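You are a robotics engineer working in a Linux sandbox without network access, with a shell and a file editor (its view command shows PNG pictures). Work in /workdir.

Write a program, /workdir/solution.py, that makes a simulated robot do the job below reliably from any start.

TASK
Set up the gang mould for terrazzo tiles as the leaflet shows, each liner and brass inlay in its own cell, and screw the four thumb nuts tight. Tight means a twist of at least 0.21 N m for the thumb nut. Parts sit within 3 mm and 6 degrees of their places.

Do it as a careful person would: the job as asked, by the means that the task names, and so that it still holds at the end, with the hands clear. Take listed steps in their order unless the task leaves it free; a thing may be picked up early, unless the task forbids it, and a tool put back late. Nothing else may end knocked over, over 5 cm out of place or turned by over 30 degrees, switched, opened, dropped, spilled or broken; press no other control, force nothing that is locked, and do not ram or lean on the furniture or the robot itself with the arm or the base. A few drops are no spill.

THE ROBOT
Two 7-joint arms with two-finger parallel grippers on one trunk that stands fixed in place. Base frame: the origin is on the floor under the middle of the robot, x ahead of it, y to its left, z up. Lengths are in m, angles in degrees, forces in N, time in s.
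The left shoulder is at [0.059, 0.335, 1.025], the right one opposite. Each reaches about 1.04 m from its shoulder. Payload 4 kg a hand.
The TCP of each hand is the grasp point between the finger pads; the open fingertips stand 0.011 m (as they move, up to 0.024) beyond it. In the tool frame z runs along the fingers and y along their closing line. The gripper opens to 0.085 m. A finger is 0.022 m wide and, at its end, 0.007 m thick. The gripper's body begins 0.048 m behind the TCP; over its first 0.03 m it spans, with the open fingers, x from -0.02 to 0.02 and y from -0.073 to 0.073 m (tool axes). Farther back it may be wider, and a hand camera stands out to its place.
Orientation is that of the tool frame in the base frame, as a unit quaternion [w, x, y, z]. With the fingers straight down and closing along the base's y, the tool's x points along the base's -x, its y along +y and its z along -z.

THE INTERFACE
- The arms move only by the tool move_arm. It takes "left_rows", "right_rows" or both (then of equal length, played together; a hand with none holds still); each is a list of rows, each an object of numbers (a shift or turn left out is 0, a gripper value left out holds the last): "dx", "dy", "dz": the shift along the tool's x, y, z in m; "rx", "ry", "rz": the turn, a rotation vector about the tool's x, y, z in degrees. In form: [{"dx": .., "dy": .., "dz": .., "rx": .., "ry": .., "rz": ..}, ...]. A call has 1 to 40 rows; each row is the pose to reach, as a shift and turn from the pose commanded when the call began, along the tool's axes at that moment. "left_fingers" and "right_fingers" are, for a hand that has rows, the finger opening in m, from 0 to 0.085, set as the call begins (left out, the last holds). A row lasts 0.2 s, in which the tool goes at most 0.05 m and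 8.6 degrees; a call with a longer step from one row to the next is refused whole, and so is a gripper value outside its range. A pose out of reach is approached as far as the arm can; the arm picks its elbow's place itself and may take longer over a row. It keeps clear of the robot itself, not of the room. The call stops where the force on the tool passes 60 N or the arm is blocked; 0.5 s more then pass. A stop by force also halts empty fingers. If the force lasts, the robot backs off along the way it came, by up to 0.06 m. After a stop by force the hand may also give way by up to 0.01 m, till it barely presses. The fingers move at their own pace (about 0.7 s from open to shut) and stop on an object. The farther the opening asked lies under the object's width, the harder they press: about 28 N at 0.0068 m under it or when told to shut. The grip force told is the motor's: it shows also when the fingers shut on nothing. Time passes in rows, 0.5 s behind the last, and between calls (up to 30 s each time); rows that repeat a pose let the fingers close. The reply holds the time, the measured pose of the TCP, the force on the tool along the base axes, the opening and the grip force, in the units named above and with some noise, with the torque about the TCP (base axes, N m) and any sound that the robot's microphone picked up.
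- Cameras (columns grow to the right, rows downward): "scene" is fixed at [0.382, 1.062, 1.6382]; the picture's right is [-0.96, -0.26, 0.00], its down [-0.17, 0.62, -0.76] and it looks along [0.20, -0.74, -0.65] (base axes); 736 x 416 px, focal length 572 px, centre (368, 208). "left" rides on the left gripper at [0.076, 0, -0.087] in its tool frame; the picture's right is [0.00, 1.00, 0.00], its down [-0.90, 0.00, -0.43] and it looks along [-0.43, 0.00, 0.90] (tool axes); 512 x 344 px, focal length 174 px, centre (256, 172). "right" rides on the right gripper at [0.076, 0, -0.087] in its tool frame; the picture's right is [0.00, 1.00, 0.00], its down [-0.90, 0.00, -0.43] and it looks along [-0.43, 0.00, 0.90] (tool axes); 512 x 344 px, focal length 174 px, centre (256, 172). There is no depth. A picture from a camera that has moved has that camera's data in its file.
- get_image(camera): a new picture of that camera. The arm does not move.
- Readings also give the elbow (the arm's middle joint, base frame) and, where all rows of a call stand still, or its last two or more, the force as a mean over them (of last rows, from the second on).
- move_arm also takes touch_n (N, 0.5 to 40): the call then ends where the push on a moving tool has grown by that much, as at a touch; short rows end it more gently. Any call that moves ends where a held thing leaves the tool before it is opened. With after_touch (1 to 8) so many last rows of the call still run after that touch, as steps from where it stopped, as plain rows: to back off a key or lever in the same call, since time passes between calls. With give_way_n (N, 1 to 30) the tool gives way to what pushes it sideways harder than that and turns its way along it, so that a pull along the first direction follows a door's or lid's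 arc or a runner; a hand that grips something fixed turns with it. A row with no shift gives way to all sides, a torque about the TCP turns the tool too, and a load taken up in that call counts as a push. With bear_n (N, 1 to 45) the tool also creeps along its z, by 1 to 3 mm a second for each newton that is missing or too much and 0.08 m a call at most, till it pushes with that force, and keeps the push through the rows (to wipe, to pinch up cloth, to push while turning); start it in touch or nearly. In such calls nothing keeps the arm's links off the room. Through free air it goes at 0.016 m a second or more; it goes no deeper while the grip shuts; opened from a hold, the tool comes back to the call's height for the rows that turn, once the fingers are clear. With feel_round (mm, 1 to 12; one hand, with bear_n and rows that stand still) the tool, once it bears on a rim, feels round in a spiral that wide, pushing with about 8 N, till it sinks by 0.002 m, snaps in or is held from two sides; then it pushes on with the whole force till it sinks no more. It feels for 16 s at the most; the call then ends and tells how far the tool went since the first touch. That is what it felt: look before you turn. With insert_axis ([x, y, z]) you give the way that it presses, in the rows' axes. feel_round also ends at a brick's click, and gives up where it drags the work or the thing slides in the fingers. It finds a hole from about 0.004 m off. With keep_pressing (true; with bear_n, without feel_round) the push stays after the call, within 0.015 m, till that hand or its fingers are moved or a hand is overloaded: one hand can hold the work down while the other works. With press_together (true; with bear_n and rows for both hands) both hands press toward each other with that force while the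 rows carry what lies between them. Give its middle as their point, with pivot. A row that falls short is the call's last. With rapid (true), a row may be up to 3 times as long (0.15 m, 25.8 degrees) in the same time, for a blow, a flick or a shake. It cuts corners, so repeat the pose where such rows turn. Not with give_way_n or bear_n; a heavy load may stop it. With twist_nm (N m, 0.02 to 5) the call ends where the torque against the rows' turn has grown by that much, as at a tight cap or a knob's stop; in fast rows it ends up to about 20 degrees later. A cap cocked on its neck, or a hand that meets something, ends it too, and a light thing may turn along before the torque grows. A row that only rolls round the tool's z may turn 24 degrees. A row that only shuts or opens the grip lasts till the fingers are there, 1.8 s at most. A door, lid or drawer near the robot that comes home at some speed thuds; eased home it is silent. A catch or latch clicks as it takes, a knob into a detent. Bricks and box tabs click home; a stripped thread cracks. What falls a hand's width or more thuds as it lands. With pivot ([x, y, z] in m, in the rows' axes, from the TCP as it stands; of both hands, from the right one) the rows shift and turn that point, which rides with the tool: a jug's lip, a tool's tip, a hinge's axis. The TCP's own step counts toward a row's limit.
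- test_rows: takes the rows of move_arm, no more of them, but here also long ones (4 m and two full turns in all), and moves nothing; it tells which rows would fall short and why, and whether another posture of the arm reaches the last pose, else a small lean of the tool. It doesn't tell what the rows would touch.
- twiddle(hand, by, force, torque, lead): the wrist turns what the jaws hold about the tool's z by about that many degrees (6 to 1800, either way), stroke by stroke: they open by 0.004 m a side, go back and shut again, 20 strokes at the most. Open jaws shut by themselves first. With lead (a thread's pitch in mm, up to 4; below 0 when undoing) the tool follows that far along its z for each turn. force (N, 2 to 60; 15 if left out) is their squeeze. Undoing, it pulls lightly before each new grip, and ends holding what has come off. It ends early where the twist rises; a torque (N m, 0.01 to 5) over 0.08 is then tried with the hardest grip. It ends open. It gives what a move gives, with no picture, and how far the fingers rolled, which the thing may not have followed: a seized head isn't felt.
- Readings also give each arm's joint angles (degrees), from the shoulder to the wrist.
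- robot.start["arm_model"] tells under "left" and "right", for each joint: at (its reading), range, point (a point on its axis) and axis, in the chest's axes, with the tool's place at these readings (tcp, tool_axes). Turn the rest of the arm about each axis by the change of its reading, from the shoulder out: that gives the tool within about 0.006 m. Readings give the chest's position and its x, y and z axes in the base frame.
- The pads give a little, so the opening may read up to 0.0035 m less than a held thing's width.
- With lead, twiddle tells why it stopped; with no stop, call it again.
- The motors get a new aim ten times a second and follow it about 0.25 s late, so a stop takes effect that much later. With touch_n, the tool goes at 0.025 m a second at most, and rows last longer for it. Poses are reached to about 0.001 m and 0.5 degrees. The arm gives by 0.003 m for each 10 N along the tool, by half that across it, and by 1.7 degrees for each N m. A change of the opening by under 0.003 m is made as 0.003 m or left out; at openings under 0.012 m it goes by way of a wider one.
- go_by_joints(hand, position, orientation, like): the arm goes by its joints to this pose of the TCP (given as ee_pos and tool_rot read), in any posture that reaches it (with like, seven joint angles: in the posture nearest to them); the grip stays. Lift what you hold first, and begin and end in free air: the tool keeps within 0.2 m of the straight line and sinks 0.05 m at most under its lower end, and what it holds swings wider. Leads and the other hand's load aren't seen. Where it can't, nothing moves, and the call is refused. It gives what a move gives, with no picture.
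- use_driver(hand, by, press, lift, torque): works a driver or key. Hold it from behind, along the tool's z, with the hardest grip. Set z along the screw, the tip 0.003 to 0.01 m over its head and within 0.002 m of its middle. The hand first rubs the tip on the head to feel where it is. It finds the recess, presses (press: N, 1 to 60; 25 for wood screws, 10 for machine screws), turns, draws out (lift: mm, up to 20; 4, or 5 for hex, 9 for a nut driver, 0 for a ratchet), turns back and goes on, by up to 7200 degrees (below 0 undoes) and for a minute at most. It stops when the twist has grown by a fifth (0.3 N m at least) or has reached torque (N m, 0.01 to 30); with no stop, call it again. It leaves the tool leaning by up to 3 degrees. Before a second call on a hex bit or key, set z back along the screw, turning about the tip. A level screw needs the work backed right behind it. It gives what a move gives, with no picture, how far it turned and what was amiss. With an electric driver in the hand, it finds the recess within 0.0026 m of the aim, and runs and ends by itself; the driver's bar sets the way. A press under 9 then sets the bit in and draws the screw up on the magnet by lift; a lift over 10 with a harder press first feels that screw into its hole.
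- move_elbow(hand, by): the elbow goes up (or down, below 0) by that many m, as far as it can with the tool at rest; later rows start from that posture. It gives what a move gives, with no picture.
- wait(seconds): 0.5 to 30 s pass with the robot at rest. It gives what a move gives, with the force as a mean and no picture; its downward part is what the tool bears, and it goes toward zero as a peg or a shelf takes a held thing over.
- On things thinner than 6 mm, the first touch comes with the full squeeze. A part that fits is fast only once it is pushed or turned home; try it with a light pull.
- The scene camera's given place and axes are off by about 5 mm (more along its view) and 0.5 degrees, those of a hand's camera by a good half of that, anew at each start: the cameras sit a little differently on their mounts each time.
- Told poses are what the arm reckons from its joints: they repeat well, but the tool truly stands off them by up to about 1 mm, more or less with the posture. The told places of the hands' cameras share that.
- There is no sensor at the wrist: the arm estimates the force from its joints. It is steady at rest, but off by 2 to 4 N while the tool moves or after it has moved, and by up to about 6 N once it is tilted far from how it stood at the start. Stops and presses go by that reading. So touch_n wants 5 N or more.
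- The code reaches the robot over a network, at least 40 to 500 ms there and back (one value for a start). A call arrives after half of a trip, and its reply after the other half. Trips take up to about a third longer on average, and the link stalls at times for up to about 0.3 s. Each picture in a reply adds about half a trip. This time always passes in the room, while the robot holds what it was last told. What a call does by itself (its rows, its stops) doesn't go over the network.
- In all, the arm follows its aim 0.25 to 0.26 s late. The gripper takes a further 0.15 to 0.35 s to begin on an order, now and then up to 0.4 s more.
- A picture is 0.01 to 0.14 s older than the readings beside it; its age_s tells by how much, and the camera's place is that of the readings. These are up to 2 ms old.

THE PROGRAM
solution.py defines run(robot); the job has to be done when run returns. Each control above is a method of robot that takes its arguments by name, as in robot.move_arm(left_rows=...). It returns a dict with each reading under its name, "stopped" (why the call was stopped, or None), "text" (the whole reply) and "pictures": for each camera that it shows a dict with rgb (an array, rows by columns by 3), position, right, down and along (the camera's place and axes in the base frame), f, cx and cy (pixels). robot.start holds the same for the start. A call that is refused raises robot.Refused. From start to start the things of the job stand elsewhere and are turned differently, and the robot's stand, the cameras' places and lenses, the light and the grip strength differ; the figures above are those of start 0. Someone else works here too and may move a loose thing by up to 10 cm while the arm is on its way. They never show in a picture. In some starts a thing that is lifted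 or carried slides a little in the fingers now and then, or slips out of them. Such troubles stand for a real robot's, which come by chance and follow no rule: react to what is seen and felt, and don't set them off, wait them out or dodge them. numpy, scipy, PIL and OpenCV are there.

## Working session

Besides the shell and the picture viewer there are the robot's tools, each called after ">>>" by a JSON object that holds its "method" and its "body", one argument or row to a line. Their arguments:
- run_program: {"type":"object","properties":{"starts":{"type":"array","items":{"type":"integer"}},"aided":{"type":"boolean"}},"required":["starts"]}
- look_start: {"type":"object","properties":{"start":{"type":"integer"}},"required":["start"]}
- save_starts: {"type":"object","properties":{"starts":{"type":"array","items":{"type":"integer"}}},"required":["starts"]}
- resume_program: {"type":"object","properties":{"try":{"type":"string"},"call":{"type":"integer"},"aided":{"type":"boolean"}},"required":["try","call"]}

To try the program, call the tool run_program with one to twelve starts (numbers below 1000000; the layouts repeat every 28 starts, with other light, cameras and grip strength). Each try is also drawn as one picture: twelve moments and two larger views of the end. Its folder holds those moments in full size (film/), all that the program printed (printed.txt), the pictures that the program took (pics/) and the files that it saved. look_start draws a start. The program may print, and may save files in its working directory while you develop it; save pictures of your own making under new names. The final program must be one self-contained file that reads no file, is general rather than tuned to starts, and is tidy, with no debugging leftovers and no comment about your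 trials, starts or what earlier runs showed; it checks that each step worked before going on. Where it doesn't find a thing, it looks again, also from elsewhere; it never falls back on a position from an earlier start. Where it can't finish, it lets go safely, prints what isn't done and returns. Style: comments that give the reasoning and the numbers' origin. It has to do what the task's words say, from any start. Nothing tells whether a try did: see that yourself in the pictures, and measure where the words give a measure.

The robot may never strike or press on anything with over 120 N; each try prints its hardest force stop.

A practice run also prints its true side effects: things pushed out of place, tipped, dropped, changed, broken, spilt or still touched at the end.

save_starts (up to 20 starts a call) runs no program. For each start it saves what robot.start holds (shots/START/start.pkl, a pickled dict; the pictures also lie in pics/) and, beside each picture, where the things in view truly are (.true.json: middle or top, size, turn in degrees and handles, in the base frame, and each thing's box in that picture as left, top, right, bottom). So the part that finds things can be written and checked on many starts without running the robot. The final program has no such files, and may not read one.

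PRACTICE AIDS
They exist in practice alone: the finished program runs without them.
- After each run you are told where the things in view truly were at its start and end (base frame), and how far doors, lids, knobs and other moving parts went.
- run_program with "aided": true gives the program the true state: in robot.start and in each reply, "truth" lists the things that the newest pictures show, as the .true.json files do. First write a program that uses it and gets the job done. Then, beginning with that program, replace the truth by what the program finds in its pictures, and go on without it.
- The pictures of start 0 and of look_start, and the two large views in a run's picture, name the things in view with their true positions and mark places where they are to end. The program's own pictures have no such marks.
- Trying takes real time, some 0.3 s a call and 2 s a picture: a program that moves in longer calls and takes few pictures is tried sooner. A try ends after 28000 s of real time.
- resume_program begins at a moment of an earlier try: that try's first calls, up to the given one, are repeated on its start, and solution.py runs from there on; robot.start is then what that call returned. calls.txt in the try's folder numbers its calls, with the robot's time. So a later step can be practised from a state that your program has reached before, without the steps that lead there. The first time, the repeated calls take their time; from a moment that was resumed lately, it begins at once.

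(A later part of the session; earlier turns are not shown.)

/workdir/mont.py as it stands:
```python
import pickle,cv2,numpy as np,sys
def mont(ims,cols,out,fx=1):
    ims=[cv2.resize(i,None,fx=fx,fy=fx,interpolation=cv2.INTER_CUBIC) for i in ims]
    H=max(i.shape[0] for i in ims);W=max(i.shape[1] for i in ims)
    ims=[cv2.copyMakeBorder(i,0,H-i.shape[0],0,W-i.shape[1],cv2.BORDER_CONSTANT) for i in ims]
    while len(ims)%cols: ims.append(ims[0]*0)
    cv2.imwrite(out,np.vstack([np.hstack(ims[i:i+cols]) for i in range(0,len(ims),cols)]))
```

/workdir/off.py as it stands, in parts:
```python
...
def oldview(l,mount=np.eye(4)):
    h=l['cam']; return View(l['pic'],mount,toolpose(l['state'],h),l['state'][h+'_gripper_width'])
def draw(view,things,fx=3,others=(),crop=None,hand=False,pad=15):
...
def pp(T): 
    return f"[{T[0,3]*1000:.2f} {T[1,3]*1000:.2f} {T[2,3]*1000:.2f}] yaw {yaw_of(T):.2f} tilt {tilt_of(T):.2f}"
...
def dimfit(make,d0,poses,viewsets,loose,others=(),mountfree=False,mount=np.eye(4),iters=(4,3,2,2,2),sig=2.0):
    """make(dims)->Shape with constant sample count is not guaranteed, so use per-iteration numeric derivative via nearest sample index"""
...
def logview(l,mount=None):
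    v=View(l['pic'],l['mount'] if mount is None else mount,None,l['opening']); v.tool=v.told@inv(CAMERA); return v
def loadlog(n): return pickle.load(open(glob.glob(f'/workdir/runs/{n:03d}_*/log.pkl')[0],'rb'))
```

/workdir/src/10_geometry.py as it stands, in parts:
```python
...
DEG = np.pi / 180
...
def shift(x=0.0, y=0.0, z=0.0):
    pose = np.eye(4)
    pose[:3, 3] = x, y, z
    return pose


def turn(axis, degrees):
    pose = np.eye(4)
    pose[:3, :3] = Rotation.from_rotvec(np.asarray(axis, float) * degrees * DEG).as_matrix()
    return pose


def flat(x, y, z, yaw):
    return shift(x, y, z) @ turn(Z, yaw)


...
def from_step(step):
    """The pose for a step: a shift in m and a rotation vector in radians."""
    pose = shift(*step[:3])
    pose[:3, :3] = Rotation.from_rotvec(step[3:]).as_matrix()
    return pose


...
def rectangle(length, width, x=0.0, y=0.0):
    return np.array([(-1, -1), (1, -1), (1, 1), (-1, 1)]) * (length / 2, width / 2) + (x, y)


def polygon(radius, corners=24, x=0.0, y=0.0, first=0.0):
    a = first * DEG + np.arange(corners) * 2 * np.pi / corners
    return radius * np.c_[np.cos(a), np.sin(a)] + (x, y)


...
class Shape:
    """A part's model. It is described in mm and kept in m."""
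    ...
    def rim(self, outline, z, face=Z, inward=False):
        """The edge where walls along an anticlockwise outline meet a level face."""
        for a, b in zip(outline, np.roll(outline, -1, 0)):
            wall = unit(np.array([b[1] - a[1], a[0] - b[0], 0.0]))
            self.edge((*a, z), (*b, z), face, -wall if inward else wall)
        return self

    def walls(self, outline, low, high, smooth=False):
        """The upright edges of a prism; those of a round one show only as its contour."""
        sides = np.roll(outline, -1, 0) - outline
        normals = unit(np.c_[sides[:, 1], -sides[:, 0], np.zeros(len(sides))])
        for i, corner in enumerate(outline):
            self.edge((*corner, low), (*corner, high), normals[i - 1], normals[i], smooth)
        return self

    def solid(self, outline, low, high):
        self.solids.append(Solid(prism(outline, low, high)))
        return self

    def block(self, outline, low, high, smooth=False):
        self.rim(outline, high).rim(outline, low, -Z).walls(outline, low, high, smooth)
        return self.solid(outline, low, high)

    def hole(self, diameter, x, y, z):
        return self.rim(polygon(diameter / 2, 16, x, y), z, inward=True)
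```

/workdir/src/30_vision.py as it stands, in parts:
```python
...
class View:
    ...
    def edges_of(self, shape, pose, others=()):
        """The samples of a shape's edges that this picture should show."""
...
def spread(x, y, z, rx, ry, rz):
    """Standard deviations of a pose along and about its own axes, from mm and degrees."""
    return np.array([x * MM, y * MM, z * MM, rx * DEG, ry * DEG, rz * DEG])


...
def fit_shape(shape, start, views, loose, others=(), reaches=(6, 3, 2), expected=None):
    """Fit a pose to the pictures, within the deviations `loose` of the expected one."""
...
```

```bash
cd /workdir; cat > t5.py <<'E'
from off import *
L=loadlog(7); M=pickle.load(open('m0.pkl','rb'))
M['right']=from_step(np.array([-1.0e-3,2.3e-3,2.2e-3,.07*DEG,0,0]))
V=[logview(l,M[l['cam']]) for l in L]
L4=loadlog(4); V4=[oldview(l,M[l['cam']]) for l in L4]
V5=[oldview(l,M['left']) for l in loadlog(5)[1:10]]
def run(name,make,d,poses,views,others=(),sig=1.0,loose=spread(4,4,3,1,1,4),per=spread(.7,.7,.7,.1,.1,.2)):
    sh=make(d); P=[];VS=[]
    for po in poses:
        f=fit_shape(sh,po,views,loose,others,reaches=(6,4,3,2)); print(name,pp(f.pose),round(f.support,2))
        for v in views:
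            if len(v.edges_of(sh,f.pose,others))>60: P.append(f.pose); VS.append([v])
    d,P,_=dimfit(make,d,P,VS,per,others,iters=(3,3,2,2,2,2,1.5,1.5),sig=sig)
    return [draw(vs[0],[(make(d),p)],fx=4,crop=True,others=others,pad=6) for p,vs in zip(P,VS)]
def base(d):
    s=Shape().block(rectangle(d['L'],d['W']),d['z0'],10)
    for x in (-1,1):
        for y in (-1,1): s.block(polygon(d['ds']/2,16,x*d['sx'],y*d['sy']),10,d['hs'],True)
    for x in (-3,-1,1,3): s.block(polygon(d['dp']/2,16,x*d['px'],d['py']),10,d['hp'],True)
    return s
def side(d):
    l,w=d['L']/2,d['W']/2; o=[(-l,-w),(l,-w),(l,w)]
    for k in (2,1,0,-1,-2):
        x=k*d['p']; a=d['sw']/2; o+=[(x+a,w),(x+a,w-d['sd']),(x-a,w-d['sd']),(x-a,w)]
    o=np.array(o+[(-l,w)]); s=Shape().rim(o,28).rim(o,d['z0'],-Z).walls(o,d['z0'],28).solid(rectangle(d['L'],d['W']),0,28)
    for x in (-1,1): s.hole(d['h'],x*d['hx'],d['hy'],28)
    return s
def strap(d):
    s=Shape().block(rectangle(d['L'],d['W']),d['z0'],8)
    for x in (-1,1): s.hole(d['h'],x*d['hx'],d['hy'],8)
    return s
def liner(kind):
    def f(d):
        s=Shape().block(rectangle(d['W'],d['L']),d['z0'],9).hole(d['h'],0,d['hy'],9)
        if kind=='g':
            for i in range(6): s.block(rectangle(d['rl'],d['rw'],0,d['r0']+i*d['rp']),9,d['top'])
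        else:
            o={'r':polygon(d['b']/2,24,0,d['by']),'b':rectangle(d['b'],d['b'],0,d['by']),'y':polygon(d['b']/2/np.cos(30*DEG),6,0,d['by'],30)}[kind]
            s.block(o,9,d['top'],kind=='r')
        return s
    return f
def inlay(kind):
    def f(d):
        o=lambda b:{'r':polygon(b/2,24),'b':rectangle(b,b),'y':polygon(b/2/np.cos(30*DEG),6,0,0,30)}[kind]
        return Shape().block(o(d['o']),d['z0'],19,kind=='r').rim(o(d['i']),19,inward=True)
    return f
def div(d):
    s=Shape().block(rectangle(d['L'],d['T']),0,d['h']).block(rectangle(d['tl'],d['T']),d['h'],41); return s
def nut(d):
    return Shape().block(polygon(d['o']/2,24),d['z0'],14,True).hole(d['h'],0,0,14)
if __name__=='__main__':
    run('base',base,dict(L=279,W=149,z0=0,ds=7.2,sx=87.2,sy=50.2,hs=53.5,dp=8,px=29.1,py=24.3,hp=35.5),[flat(.753,.025,.742,-89)],V[17:22]+V[25:30]+V5)
    A=run('side',side,dict(L=256,W=30,z0=0,p=58.1,sw=8.8,sd=6,h=8.6,hx=87.2,hy=0),[flat(.689,.262,.757,2),flat(.688,.319,.757,2)],V[0:5]+V4[16:18])
    A+=run('strap',strap,dict(L=256,W=30,z0=0,h=8.6,hx=87.2,hy=0),[flat(.686,.377,.757,2),flat(.684,.434,.757,2)],V[5:8]+V4[16:18])
    d=dict(W=48,L=68,z0=0,h=9,hy=24.3,b=28,by=-5,top=15)
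    B=run('yel',liner('y'),d,[flat(.59,.084,.749,-90)],V[8:13]+V4[14:15])[:4]
    B+=run('blue',liner('b'),dict(d,b=26),[flat(.574,.166,.749,-86)],V[8:13]+V4[14:15])[:4]
    B+=run('red',liner('r'),dict(d,b=29),[shift(.531,-.081,.755)@turn(Y,-13)@turn(Z,14)@shift(z=-.0075)],V[13:17]+V4[15:16])[:4]
    B+=run('green',liner('g'),dict(W=48,L=68,z0=0,h=9,hy=24.3,rl=44,rw=4,r0=-28,rp=8,top=12),[flat(.61,-.07,.749,-14)],V[13:17]+V4[15:16])[:4]
    B+=run('round',inlay('r'),dict(o=33,i=30,z0=0),[flat(.765,-.284,.749,0)],V[35:40]+V4[19:20])[:4]
    B+=run('hex',inlay('y'),dict(o=32,i=29,z0=0),[flat(.814,-.287,.749,-91)],V[35:40]+V4[19:20])[:4]
    B+=run('sq',inlay('b'),dict(o=30,i=27,z0=0),[shift(.536,-.179,.755)@turn(Y,-22)@turn(Z,-13)@shift(z=-.0095)],V[40:43])[:4]
    B+=run('div',div,dict(L=79,T=8,h=27,tl=34),[flat(x,-.195,.749,-90) for x in (.585,.635,.685)],V[30:35]+V4[18:19],sig=2)[:5]
    B+=run('nut',nut,dict(o=30,h=8,z0=0),[flat(.76,-.475,.74,0)],V[43:48],sig=2)[:3]
    B=[cv2.resize(b,None,fx=300/max(b.shape[:2]),fy=300/max(b.shape[:2]),interpolation=cv2.INTER_AREA) for b in B]
    mont(B,6,'v/a.png')
E
python3 t5.py
```

```text
base [753.03 24.82 741.46] yaw -89.01 tilt 0.44 0.49
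L=278.74(0.22) W=149.05(0.12) z0=2.87(0.18) ds=7.23(0.04) sx=87.40(0.08) sy=50.33(0.05) hs=52.98(0.08) dp=8.09(0.05) px=29.11(0.03) py=24.16(0.05) hp=35.64(0.09) | support 0.53 rms 0.32
side [688.63 262.02 757.08] yaw 1.89 tilt 0.31 0.62
side [686.66 318.42 757.46] yaw 1.83 tilt 1.71 0.58
L=255.85(0.28) W=30.54(0.04) z0=0.10(0.10) p=57.85(0.07) sw=8.39(0.06) sd=5.72(0.04) h=8.41(0.07) hx=86.97(0.11) hy=-0.30(0.05) | support 0.67 rms 0.24
strap [684.44 376.33 756.58] yaw 1.86 tilt 3.15 0.58
strap [682.90 433.93 756.91] yaw 1.77 tilt 2.44 0.56
L=256.68(0.33) W=30.47(0.05) z0=0.96(0.10) h=8.36(0.09) hx=87.25(0.13) hy=-0.08(0.07) | support 0.62 rms 0.30
yel [589.32 83.15 748.55] yaw -89.60 tilt 2.26 0.49
W=48.50(0.11) L=68.52(0.15) z0=1.84(0.36) h=8.22(0.18) hy=24.18(0.14) b=26.87(0.13) by=-5.89(0.11) top=15.19(0.27) | support 0.55 rms 0.27
blue [573.64 166.03 747.94] yaw -86.04 tilt 2.10 0.49
W=48.58(0.11) L=68.54(0.15) z0=1.64(0.44) h=8.33(0.17) hy=24.04(0.13) b=25.29(0.12) by=-5.94(0.10) top=14.92(0.23) | support 0.54 rms 0.27
red [532.83 -81.87 746.59] yaw 14.03 tilt 12.94 0.44
W=48.27(0.13) L=68.81(0.17) z0=0.22(0.33) h=8.43(0.18) hy=24.10(0.14) b=30.14(0.19) by=-6.15(0.16) top=14.24(0.34) | support 0.48 rms 0.26
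green [609.89 -70.97 748.56] yaw -13.81 tilt 0.86 0.52
W=48.11(0.15) L=68.84(0.17) z0=0.24(0.29) h=8.43(0.22) hy=24.00(0.17) rl=44.16(0.32) rw=3.56(0.05) r0=-29.42(0.09) rp=8.14(0.02) top=9.53(0.13) | support 0.59 rms 0.26
round [763.81 -284.32 747.83] yaw -0.80 tilt 1.05 0.58
o=33.87(0.10) i=29.15(0.10) z0=0.55(0.46) | support 0.62 rms 0.31
hex [813.74 -286.96 747.60] yaw -91.11 tilt 1.75 0.48
o=32.30(0.12) i=27.88(0.11) z0=1.15(0.29) | support 0.55 rms 0.28
sq [538.86 -178.38 746.19] yaw -11.61 tilt 21.48 0.68
o=30.68(0.13) i=26.58(0.13) z0=0.52(0.63) | support 0.76 rms 0.15
div [584.23 -195.18 747.92] yaw -89.94 tilt 0.19 0.37
div [634.42 -195.08 747.78] yaw -89.61 tilt 0.55 0.5
div [684.74 -194.75 747.30] yaw -89.60 tilt 0.34 0.46
L=79.10(0.14) T=7.68(0.04) h=27.14(0.13) tl=32.94(0.12) | support 0.41 rms 0.38
nut [760.10 -474.83 739.57] yaw -3.18 tilt 0.57 0.48
o=29.69(0.15) h=8.59(0.22) z0=3.92(0.56) | support 0.49 rms 0.32
```

View /workdir/v/a.png

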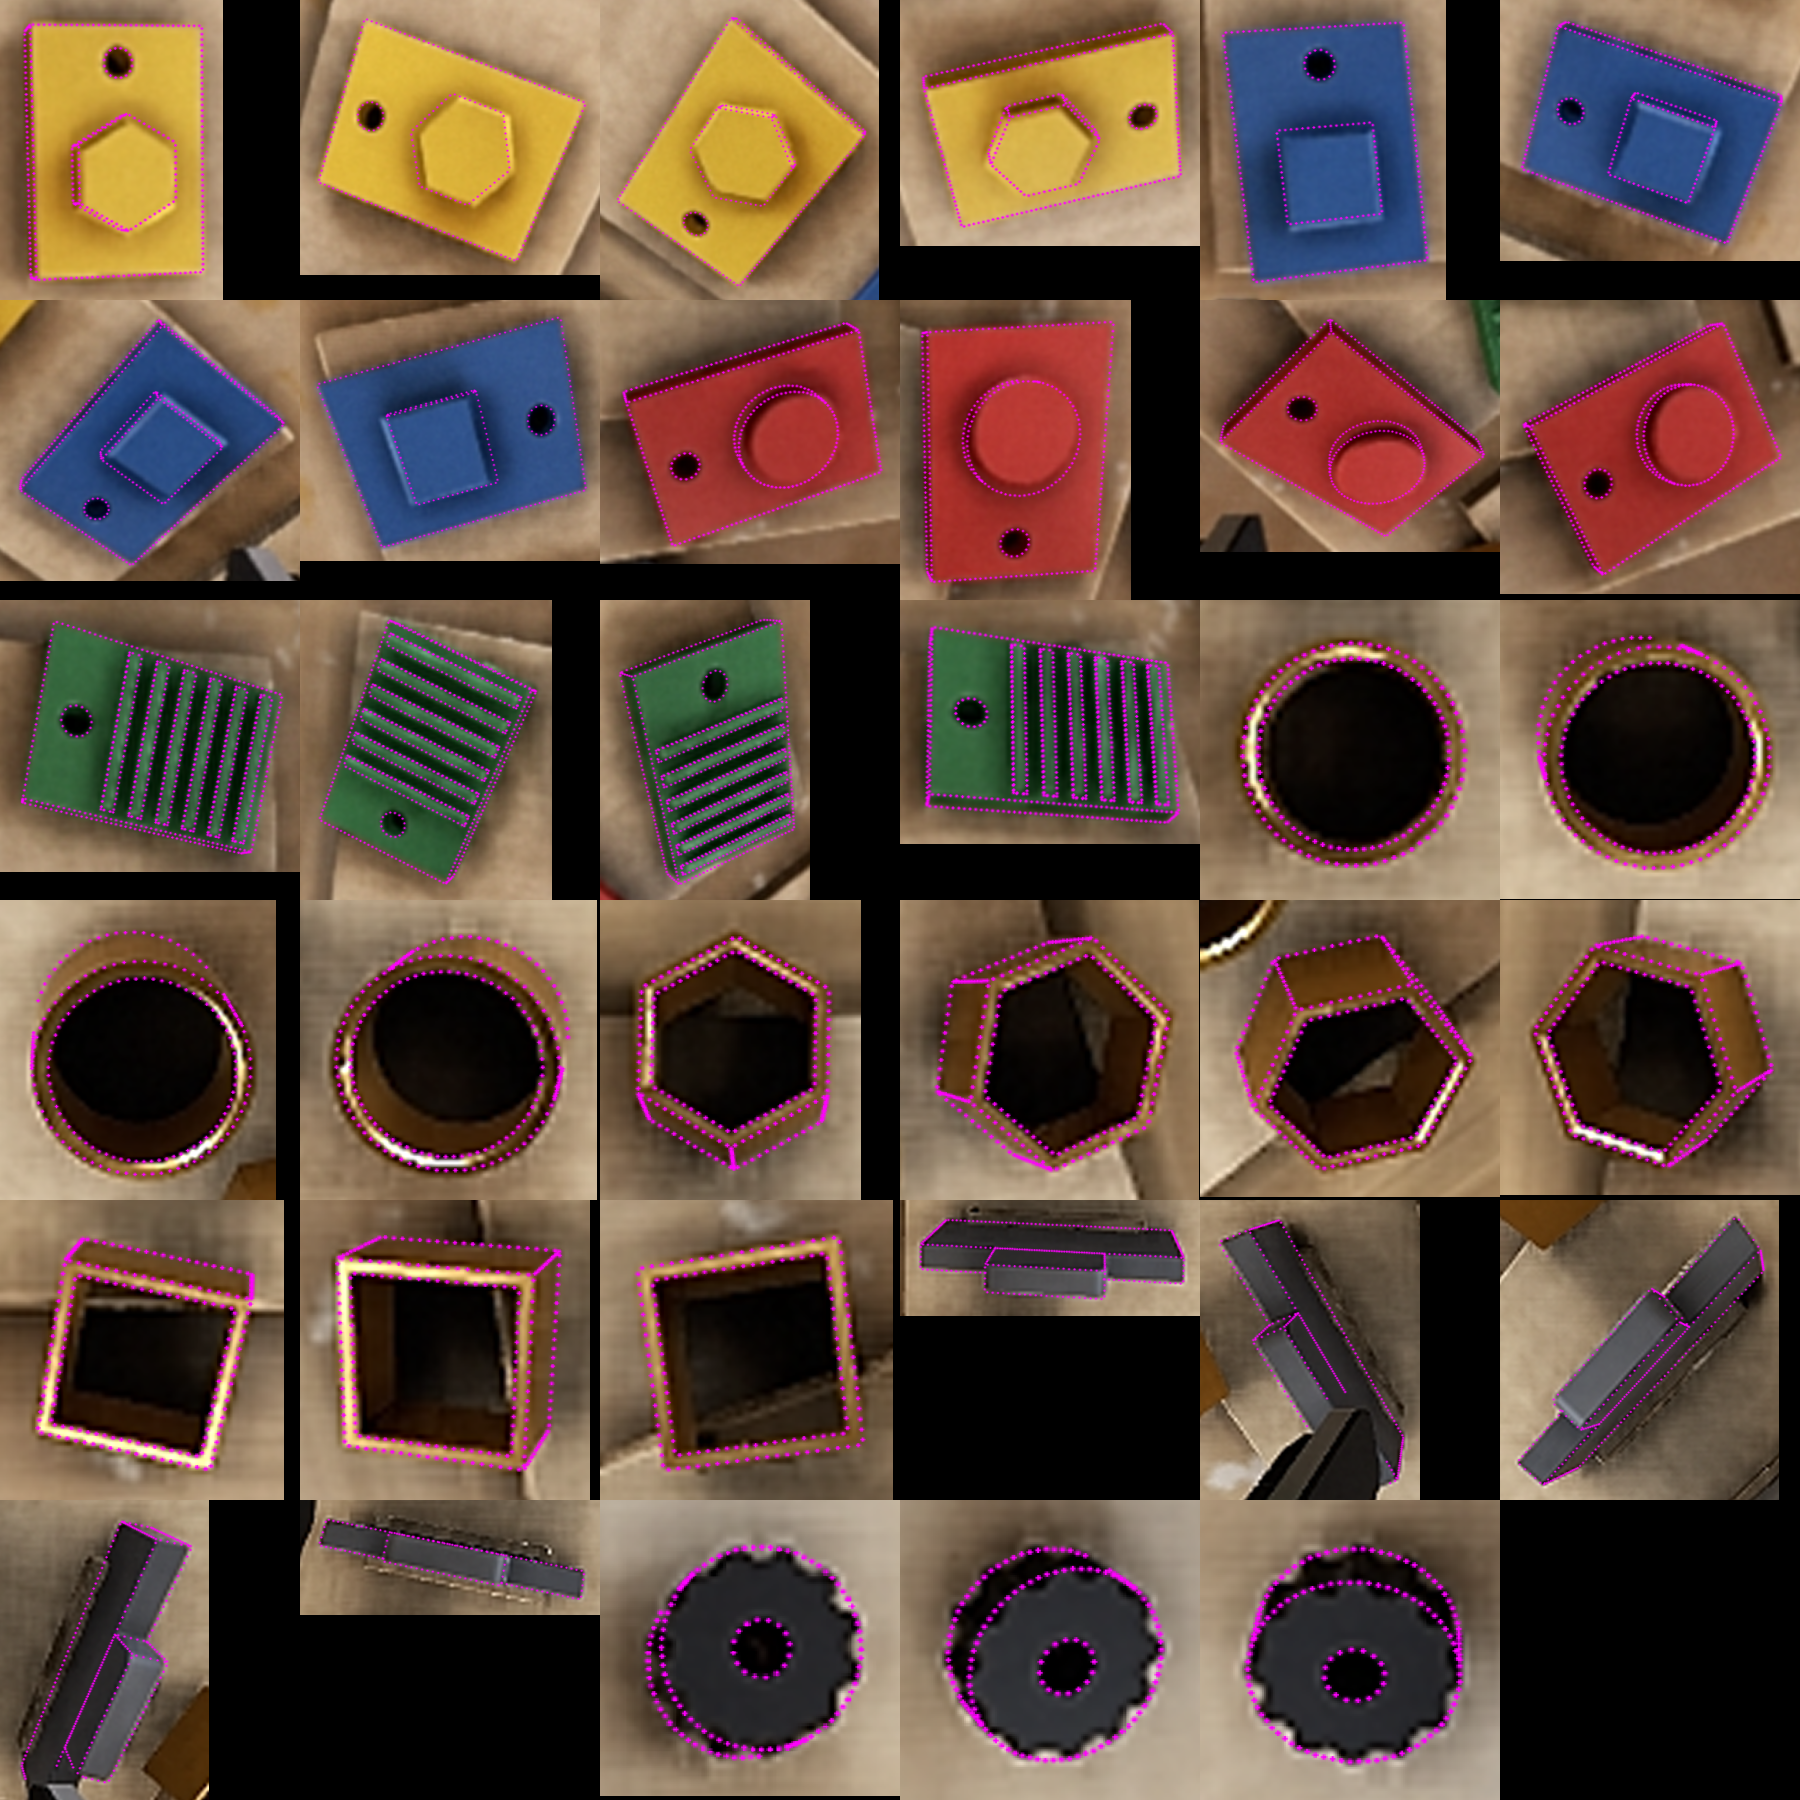

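```bash
cd /workdir; ls; ls dev runs src; cat src/10_geometry.py src/20_models.py
```

```text
dev
geo.py
m0.pkl
m0l.pkl
mk.sh
mont.py
off.py
pics
runs
shots
solution.py
src
start0
t1.py
t2.py
t3.py
t4.py
t5.py
truth.py
v
dev:
e1.py
e2.py
e3.py
e4.py
explib.py
rec.py

runs:
002_start1
004_start0
005_start0
006_start0
007_start0

src:
10_geometry.py
20_models.py
30_vision.py
40_arms.py
import itertools

import cv2
import numpy as np
from scipy.spatial import ConvexHull
from scipy.spatial.transform import Rotation

MM = 0.001
DEG = np.pi / 180
X, Y, Z = np.eye(3)


# ---------------------------------------------------------------------------
# Poses (4 x 4 matrices)
# ---------------------------------------------------------------------------

def shift(x=0.0, y=0.0, z=0.0):
    pose = np.eye(4)
    pose[:3, 3] = x, y, z
    return pose


def turn(axis, degrees):
    pose = np.eye(4)
    pose[:3, :3] = Rotation.from_rotvec(np.asarray(axis, float) * degrees * DEG).as_matrix()
    return pose


def flat(x, y, z, yaw):
    return shift(x, y, z) @ turn(Z, yaw)


def inv(pose):
    out = np.eye(4)
    out[:3, :3] = pose[:3, :3].T
    out[:3, 3] = -pose[:3, :3].T @ pose[:3, 3]
    return out


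def apply(pose, points):
    return np.asarray(points, float) @ pose[:3, :3].T + pose[:3, 3]


def from_step(step):
    """The pose for a step: a shift in m and a rotation vector in radians."""
    pose = shift(*step[:3])
    pose[:3, :3] = Rotation.from_rotvec(step[3:]).as_matrix()
    return pose


def to_step(pose):
    return np.r_[pose[:3, 3], Rotation.from_matrix(pose[:3, :3]).as_rotvec()]


def apart(a, b):
    """Distance in m and angle in degrees between two poses."""
    step = to_step(inv(a) @ b)
    return np.linalg.norm(step[:3]), np.linalg.norm(step[3:]) / DEG


def yaw_of(pose):
    return np.arctan2(pose[1, 0] - pose[0, 1], pose[0, 0] + pose[1, 1]) / DEG


def tilt_of(pose):
    return np.arccos(np.clip(pose[2, 2], -1, 1)) / DEG


def levelled(pose):
    return flat(*pose[:3, 3], yaw_of(pose))


def raised(pose, height):
    return shift(z=height) @ pose


def wrap(degrees, period=360.0):
    return (degrees + period / 2) % period - period / 2


def unit(v):
    return v / np.maximum(np.linalg.norm(v, axis=-1, keepdims=True), 1e-12)


# ---------------------------------------------------------------------------
# Shapes: convex solids (what blocks a view or a finger) and edges (what a
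# picture shows)
# ---------------------------------------------------------------------------

class Solid:
    """The convex hull of some points."""

    def __init__(self, corners):
        self.corners = np.asarray(corners, float)
        planes = ConvexHull(self.corners).equations
        planes = planes[np.unique(planes.round(6) + 0.0, axis=0, return_index=True)[1]]
        self.normals, self.offsets = planes[:, :3], planes[:, 3]
        self.middle = (self.corners.min(0) + self.corners.max(0)) / 2
        self.radius = np.linalg.norm(self.corners - self.middle, axis=1).max()

    def gap(self, points):
        """How far the points are outside (below zero: inside)."""
        return (points @ self.normals.T + self.offsets).max(-1)

    def hides(self, eye, points, grow):
        """Which sight lines from the eye to the points pass through the solid."""
        start = self.normals @ eye + self.offsets - grow
        slope = (points - eye) @ self.normals.T
        at = -start / np.where(np.abs(slope) < 1e-12, 1e-12, slope)
        enters = np.where(slope < 0, at, 0.0).max(1)
        leaves = np.where(slope >= 0, at, 1.0).min(1)
        return enters < np.minimum(leaves, 1.0)


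def rectangle(length, width, x=0.0, y=0.0):
    return np.array([(-1, -1), (1, -1), (1, 1), (-1, 1)]) * (length / 2, width / 2) + (x, y)


def polygon(radius, corners=24, x=0.0, y=0.0, first=0.0):
    a = first * DEG + np.arange(corners) * 2 * np.pi / corners
    return radius * np.c_[np.cos(a), np.sin(a)] + (x, y)


def prism(outline, low, high):
    """Corners, in m, of an upright prism given in mm."""
    return np.array([(x, y, z) for x, y in outline for z in (low, high)]) * MM


class Shape:
    """A part's model. It is described in mm and kept in m."""

    SPACING = 1.5  # mm between edge samples: about two pixels from close by

    def __init__(self):
        self.solids = []
        # per sample: point, direction, the normals of the two faces that meet
        # there, the length that it stands for, and 1 if it shows only as a contour
        self.samples = np.zeros((0, 14))

    def edge(self, a, b, face_a, face_b, contour=False):
        a, b = np.asarray(a, float), np.asarray(b, float)
        length = np.linalg.norm(b - a)
        count = max(1, int(round(length / self.SPACING)))
        points = a + np.outer((np.arange(count) + 0.5) / count, b - a)
        rest = np.r_[unit(b - a), face_a, face_b, length / count * MM, contour]
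        self.samples = np.r_[self.samples, np.c_[points * MM, np.tile(rest, (count, 1))]]

    def rim(self, outline, z, face=Z, inward=False):
        """The edge where walls along an anticlockwise outline meet a level face."""
        for a, b in zip(outline, np.roll(outline, -1, 0)):
            wall = unit(np.array([b[1] - a[1], a[0] - b[0], 0.0]))
            self.edge((*a, z), (*b, z), face, -wall if inward else wall)
        return self

    def walls(self, outline, low, high, smooth=False):
        """The upright edges of a prism; those of a round one show only as its contour."""
        sides = np.roll(outline, -1, 0) - outline
        normals = unit(np.c_[sides[:, 1], -sides[:, 0], np.zeros(len(sides))])
        for i, corner in enumerate(outline):
            self.edge((*corner, low), (*corner, high), normals[i - 1], normals[i], smooth)
        return self

    def solid(self, outline, low, high):
        self.solids.append(Solid(prism(outline, low, high)))
        return self

    def block(self, outline, low, high, smooth=False):
        self.rim(outline, high).rim(outline, low, -Z).walls(outline, low, high, smooth)
        return self.solid(outline, low, high)

    def hole(self, diameter, x, y, z):
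        return self.rim(polygon(diameter / 2, 16, x, y), z, inward=True)


def tip_ahead(opening):
    """How far the fingertips stand beyond the TCP: they swing on 57.5 mm links."""
    sideways = 0.037 - (0.0854 - opening) / 2
    return 0.011 + np.sqrt(0.0575 ** 2 - sideways ** 2) - 0.044


def hand_solids(opening, cache={}):
    key = round(opening / MM * 2) / 2
    if key not in cache:
        tip, half = tip_ahead(key * MM) / MM, key / 2
        solids = [Solid(prism(rectangle(40, 76), -80, -48)), Solid(prism(polygon(38, 12), -140, -78))]
        for s in (-1, 1):
            solids.append(Solid(prism(rectangle(22, 7, 0, s * (half + 3.5)), tip - 38, tip)))
            pts = [(x, s * (half + y), tip - z) for x in (-11, 11) for y, z in ((3, 17), (7, 17))]
            pts += [(x, s * (half + y), tip - z) for x in (-14, 14) for y, z in ((3, 38), (20, 35), (31, 50), (3, 52))]
            solids.append(Solid(np.array(pts) * MM))
            pts = [(x, s * (half + y), tip - z) for x in (-19.5, 19.5) for y, z in ((1, 44), (31, 48))]
            pts += [(x, s * y, z) for x in (-19.5, 19.5) for y, z in ((7, -78), (max(68, half + 31), -85))]
            solids.append(Solid(np.array(pts) * MM))
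        cache[key] = solids
    return cache[key]
```

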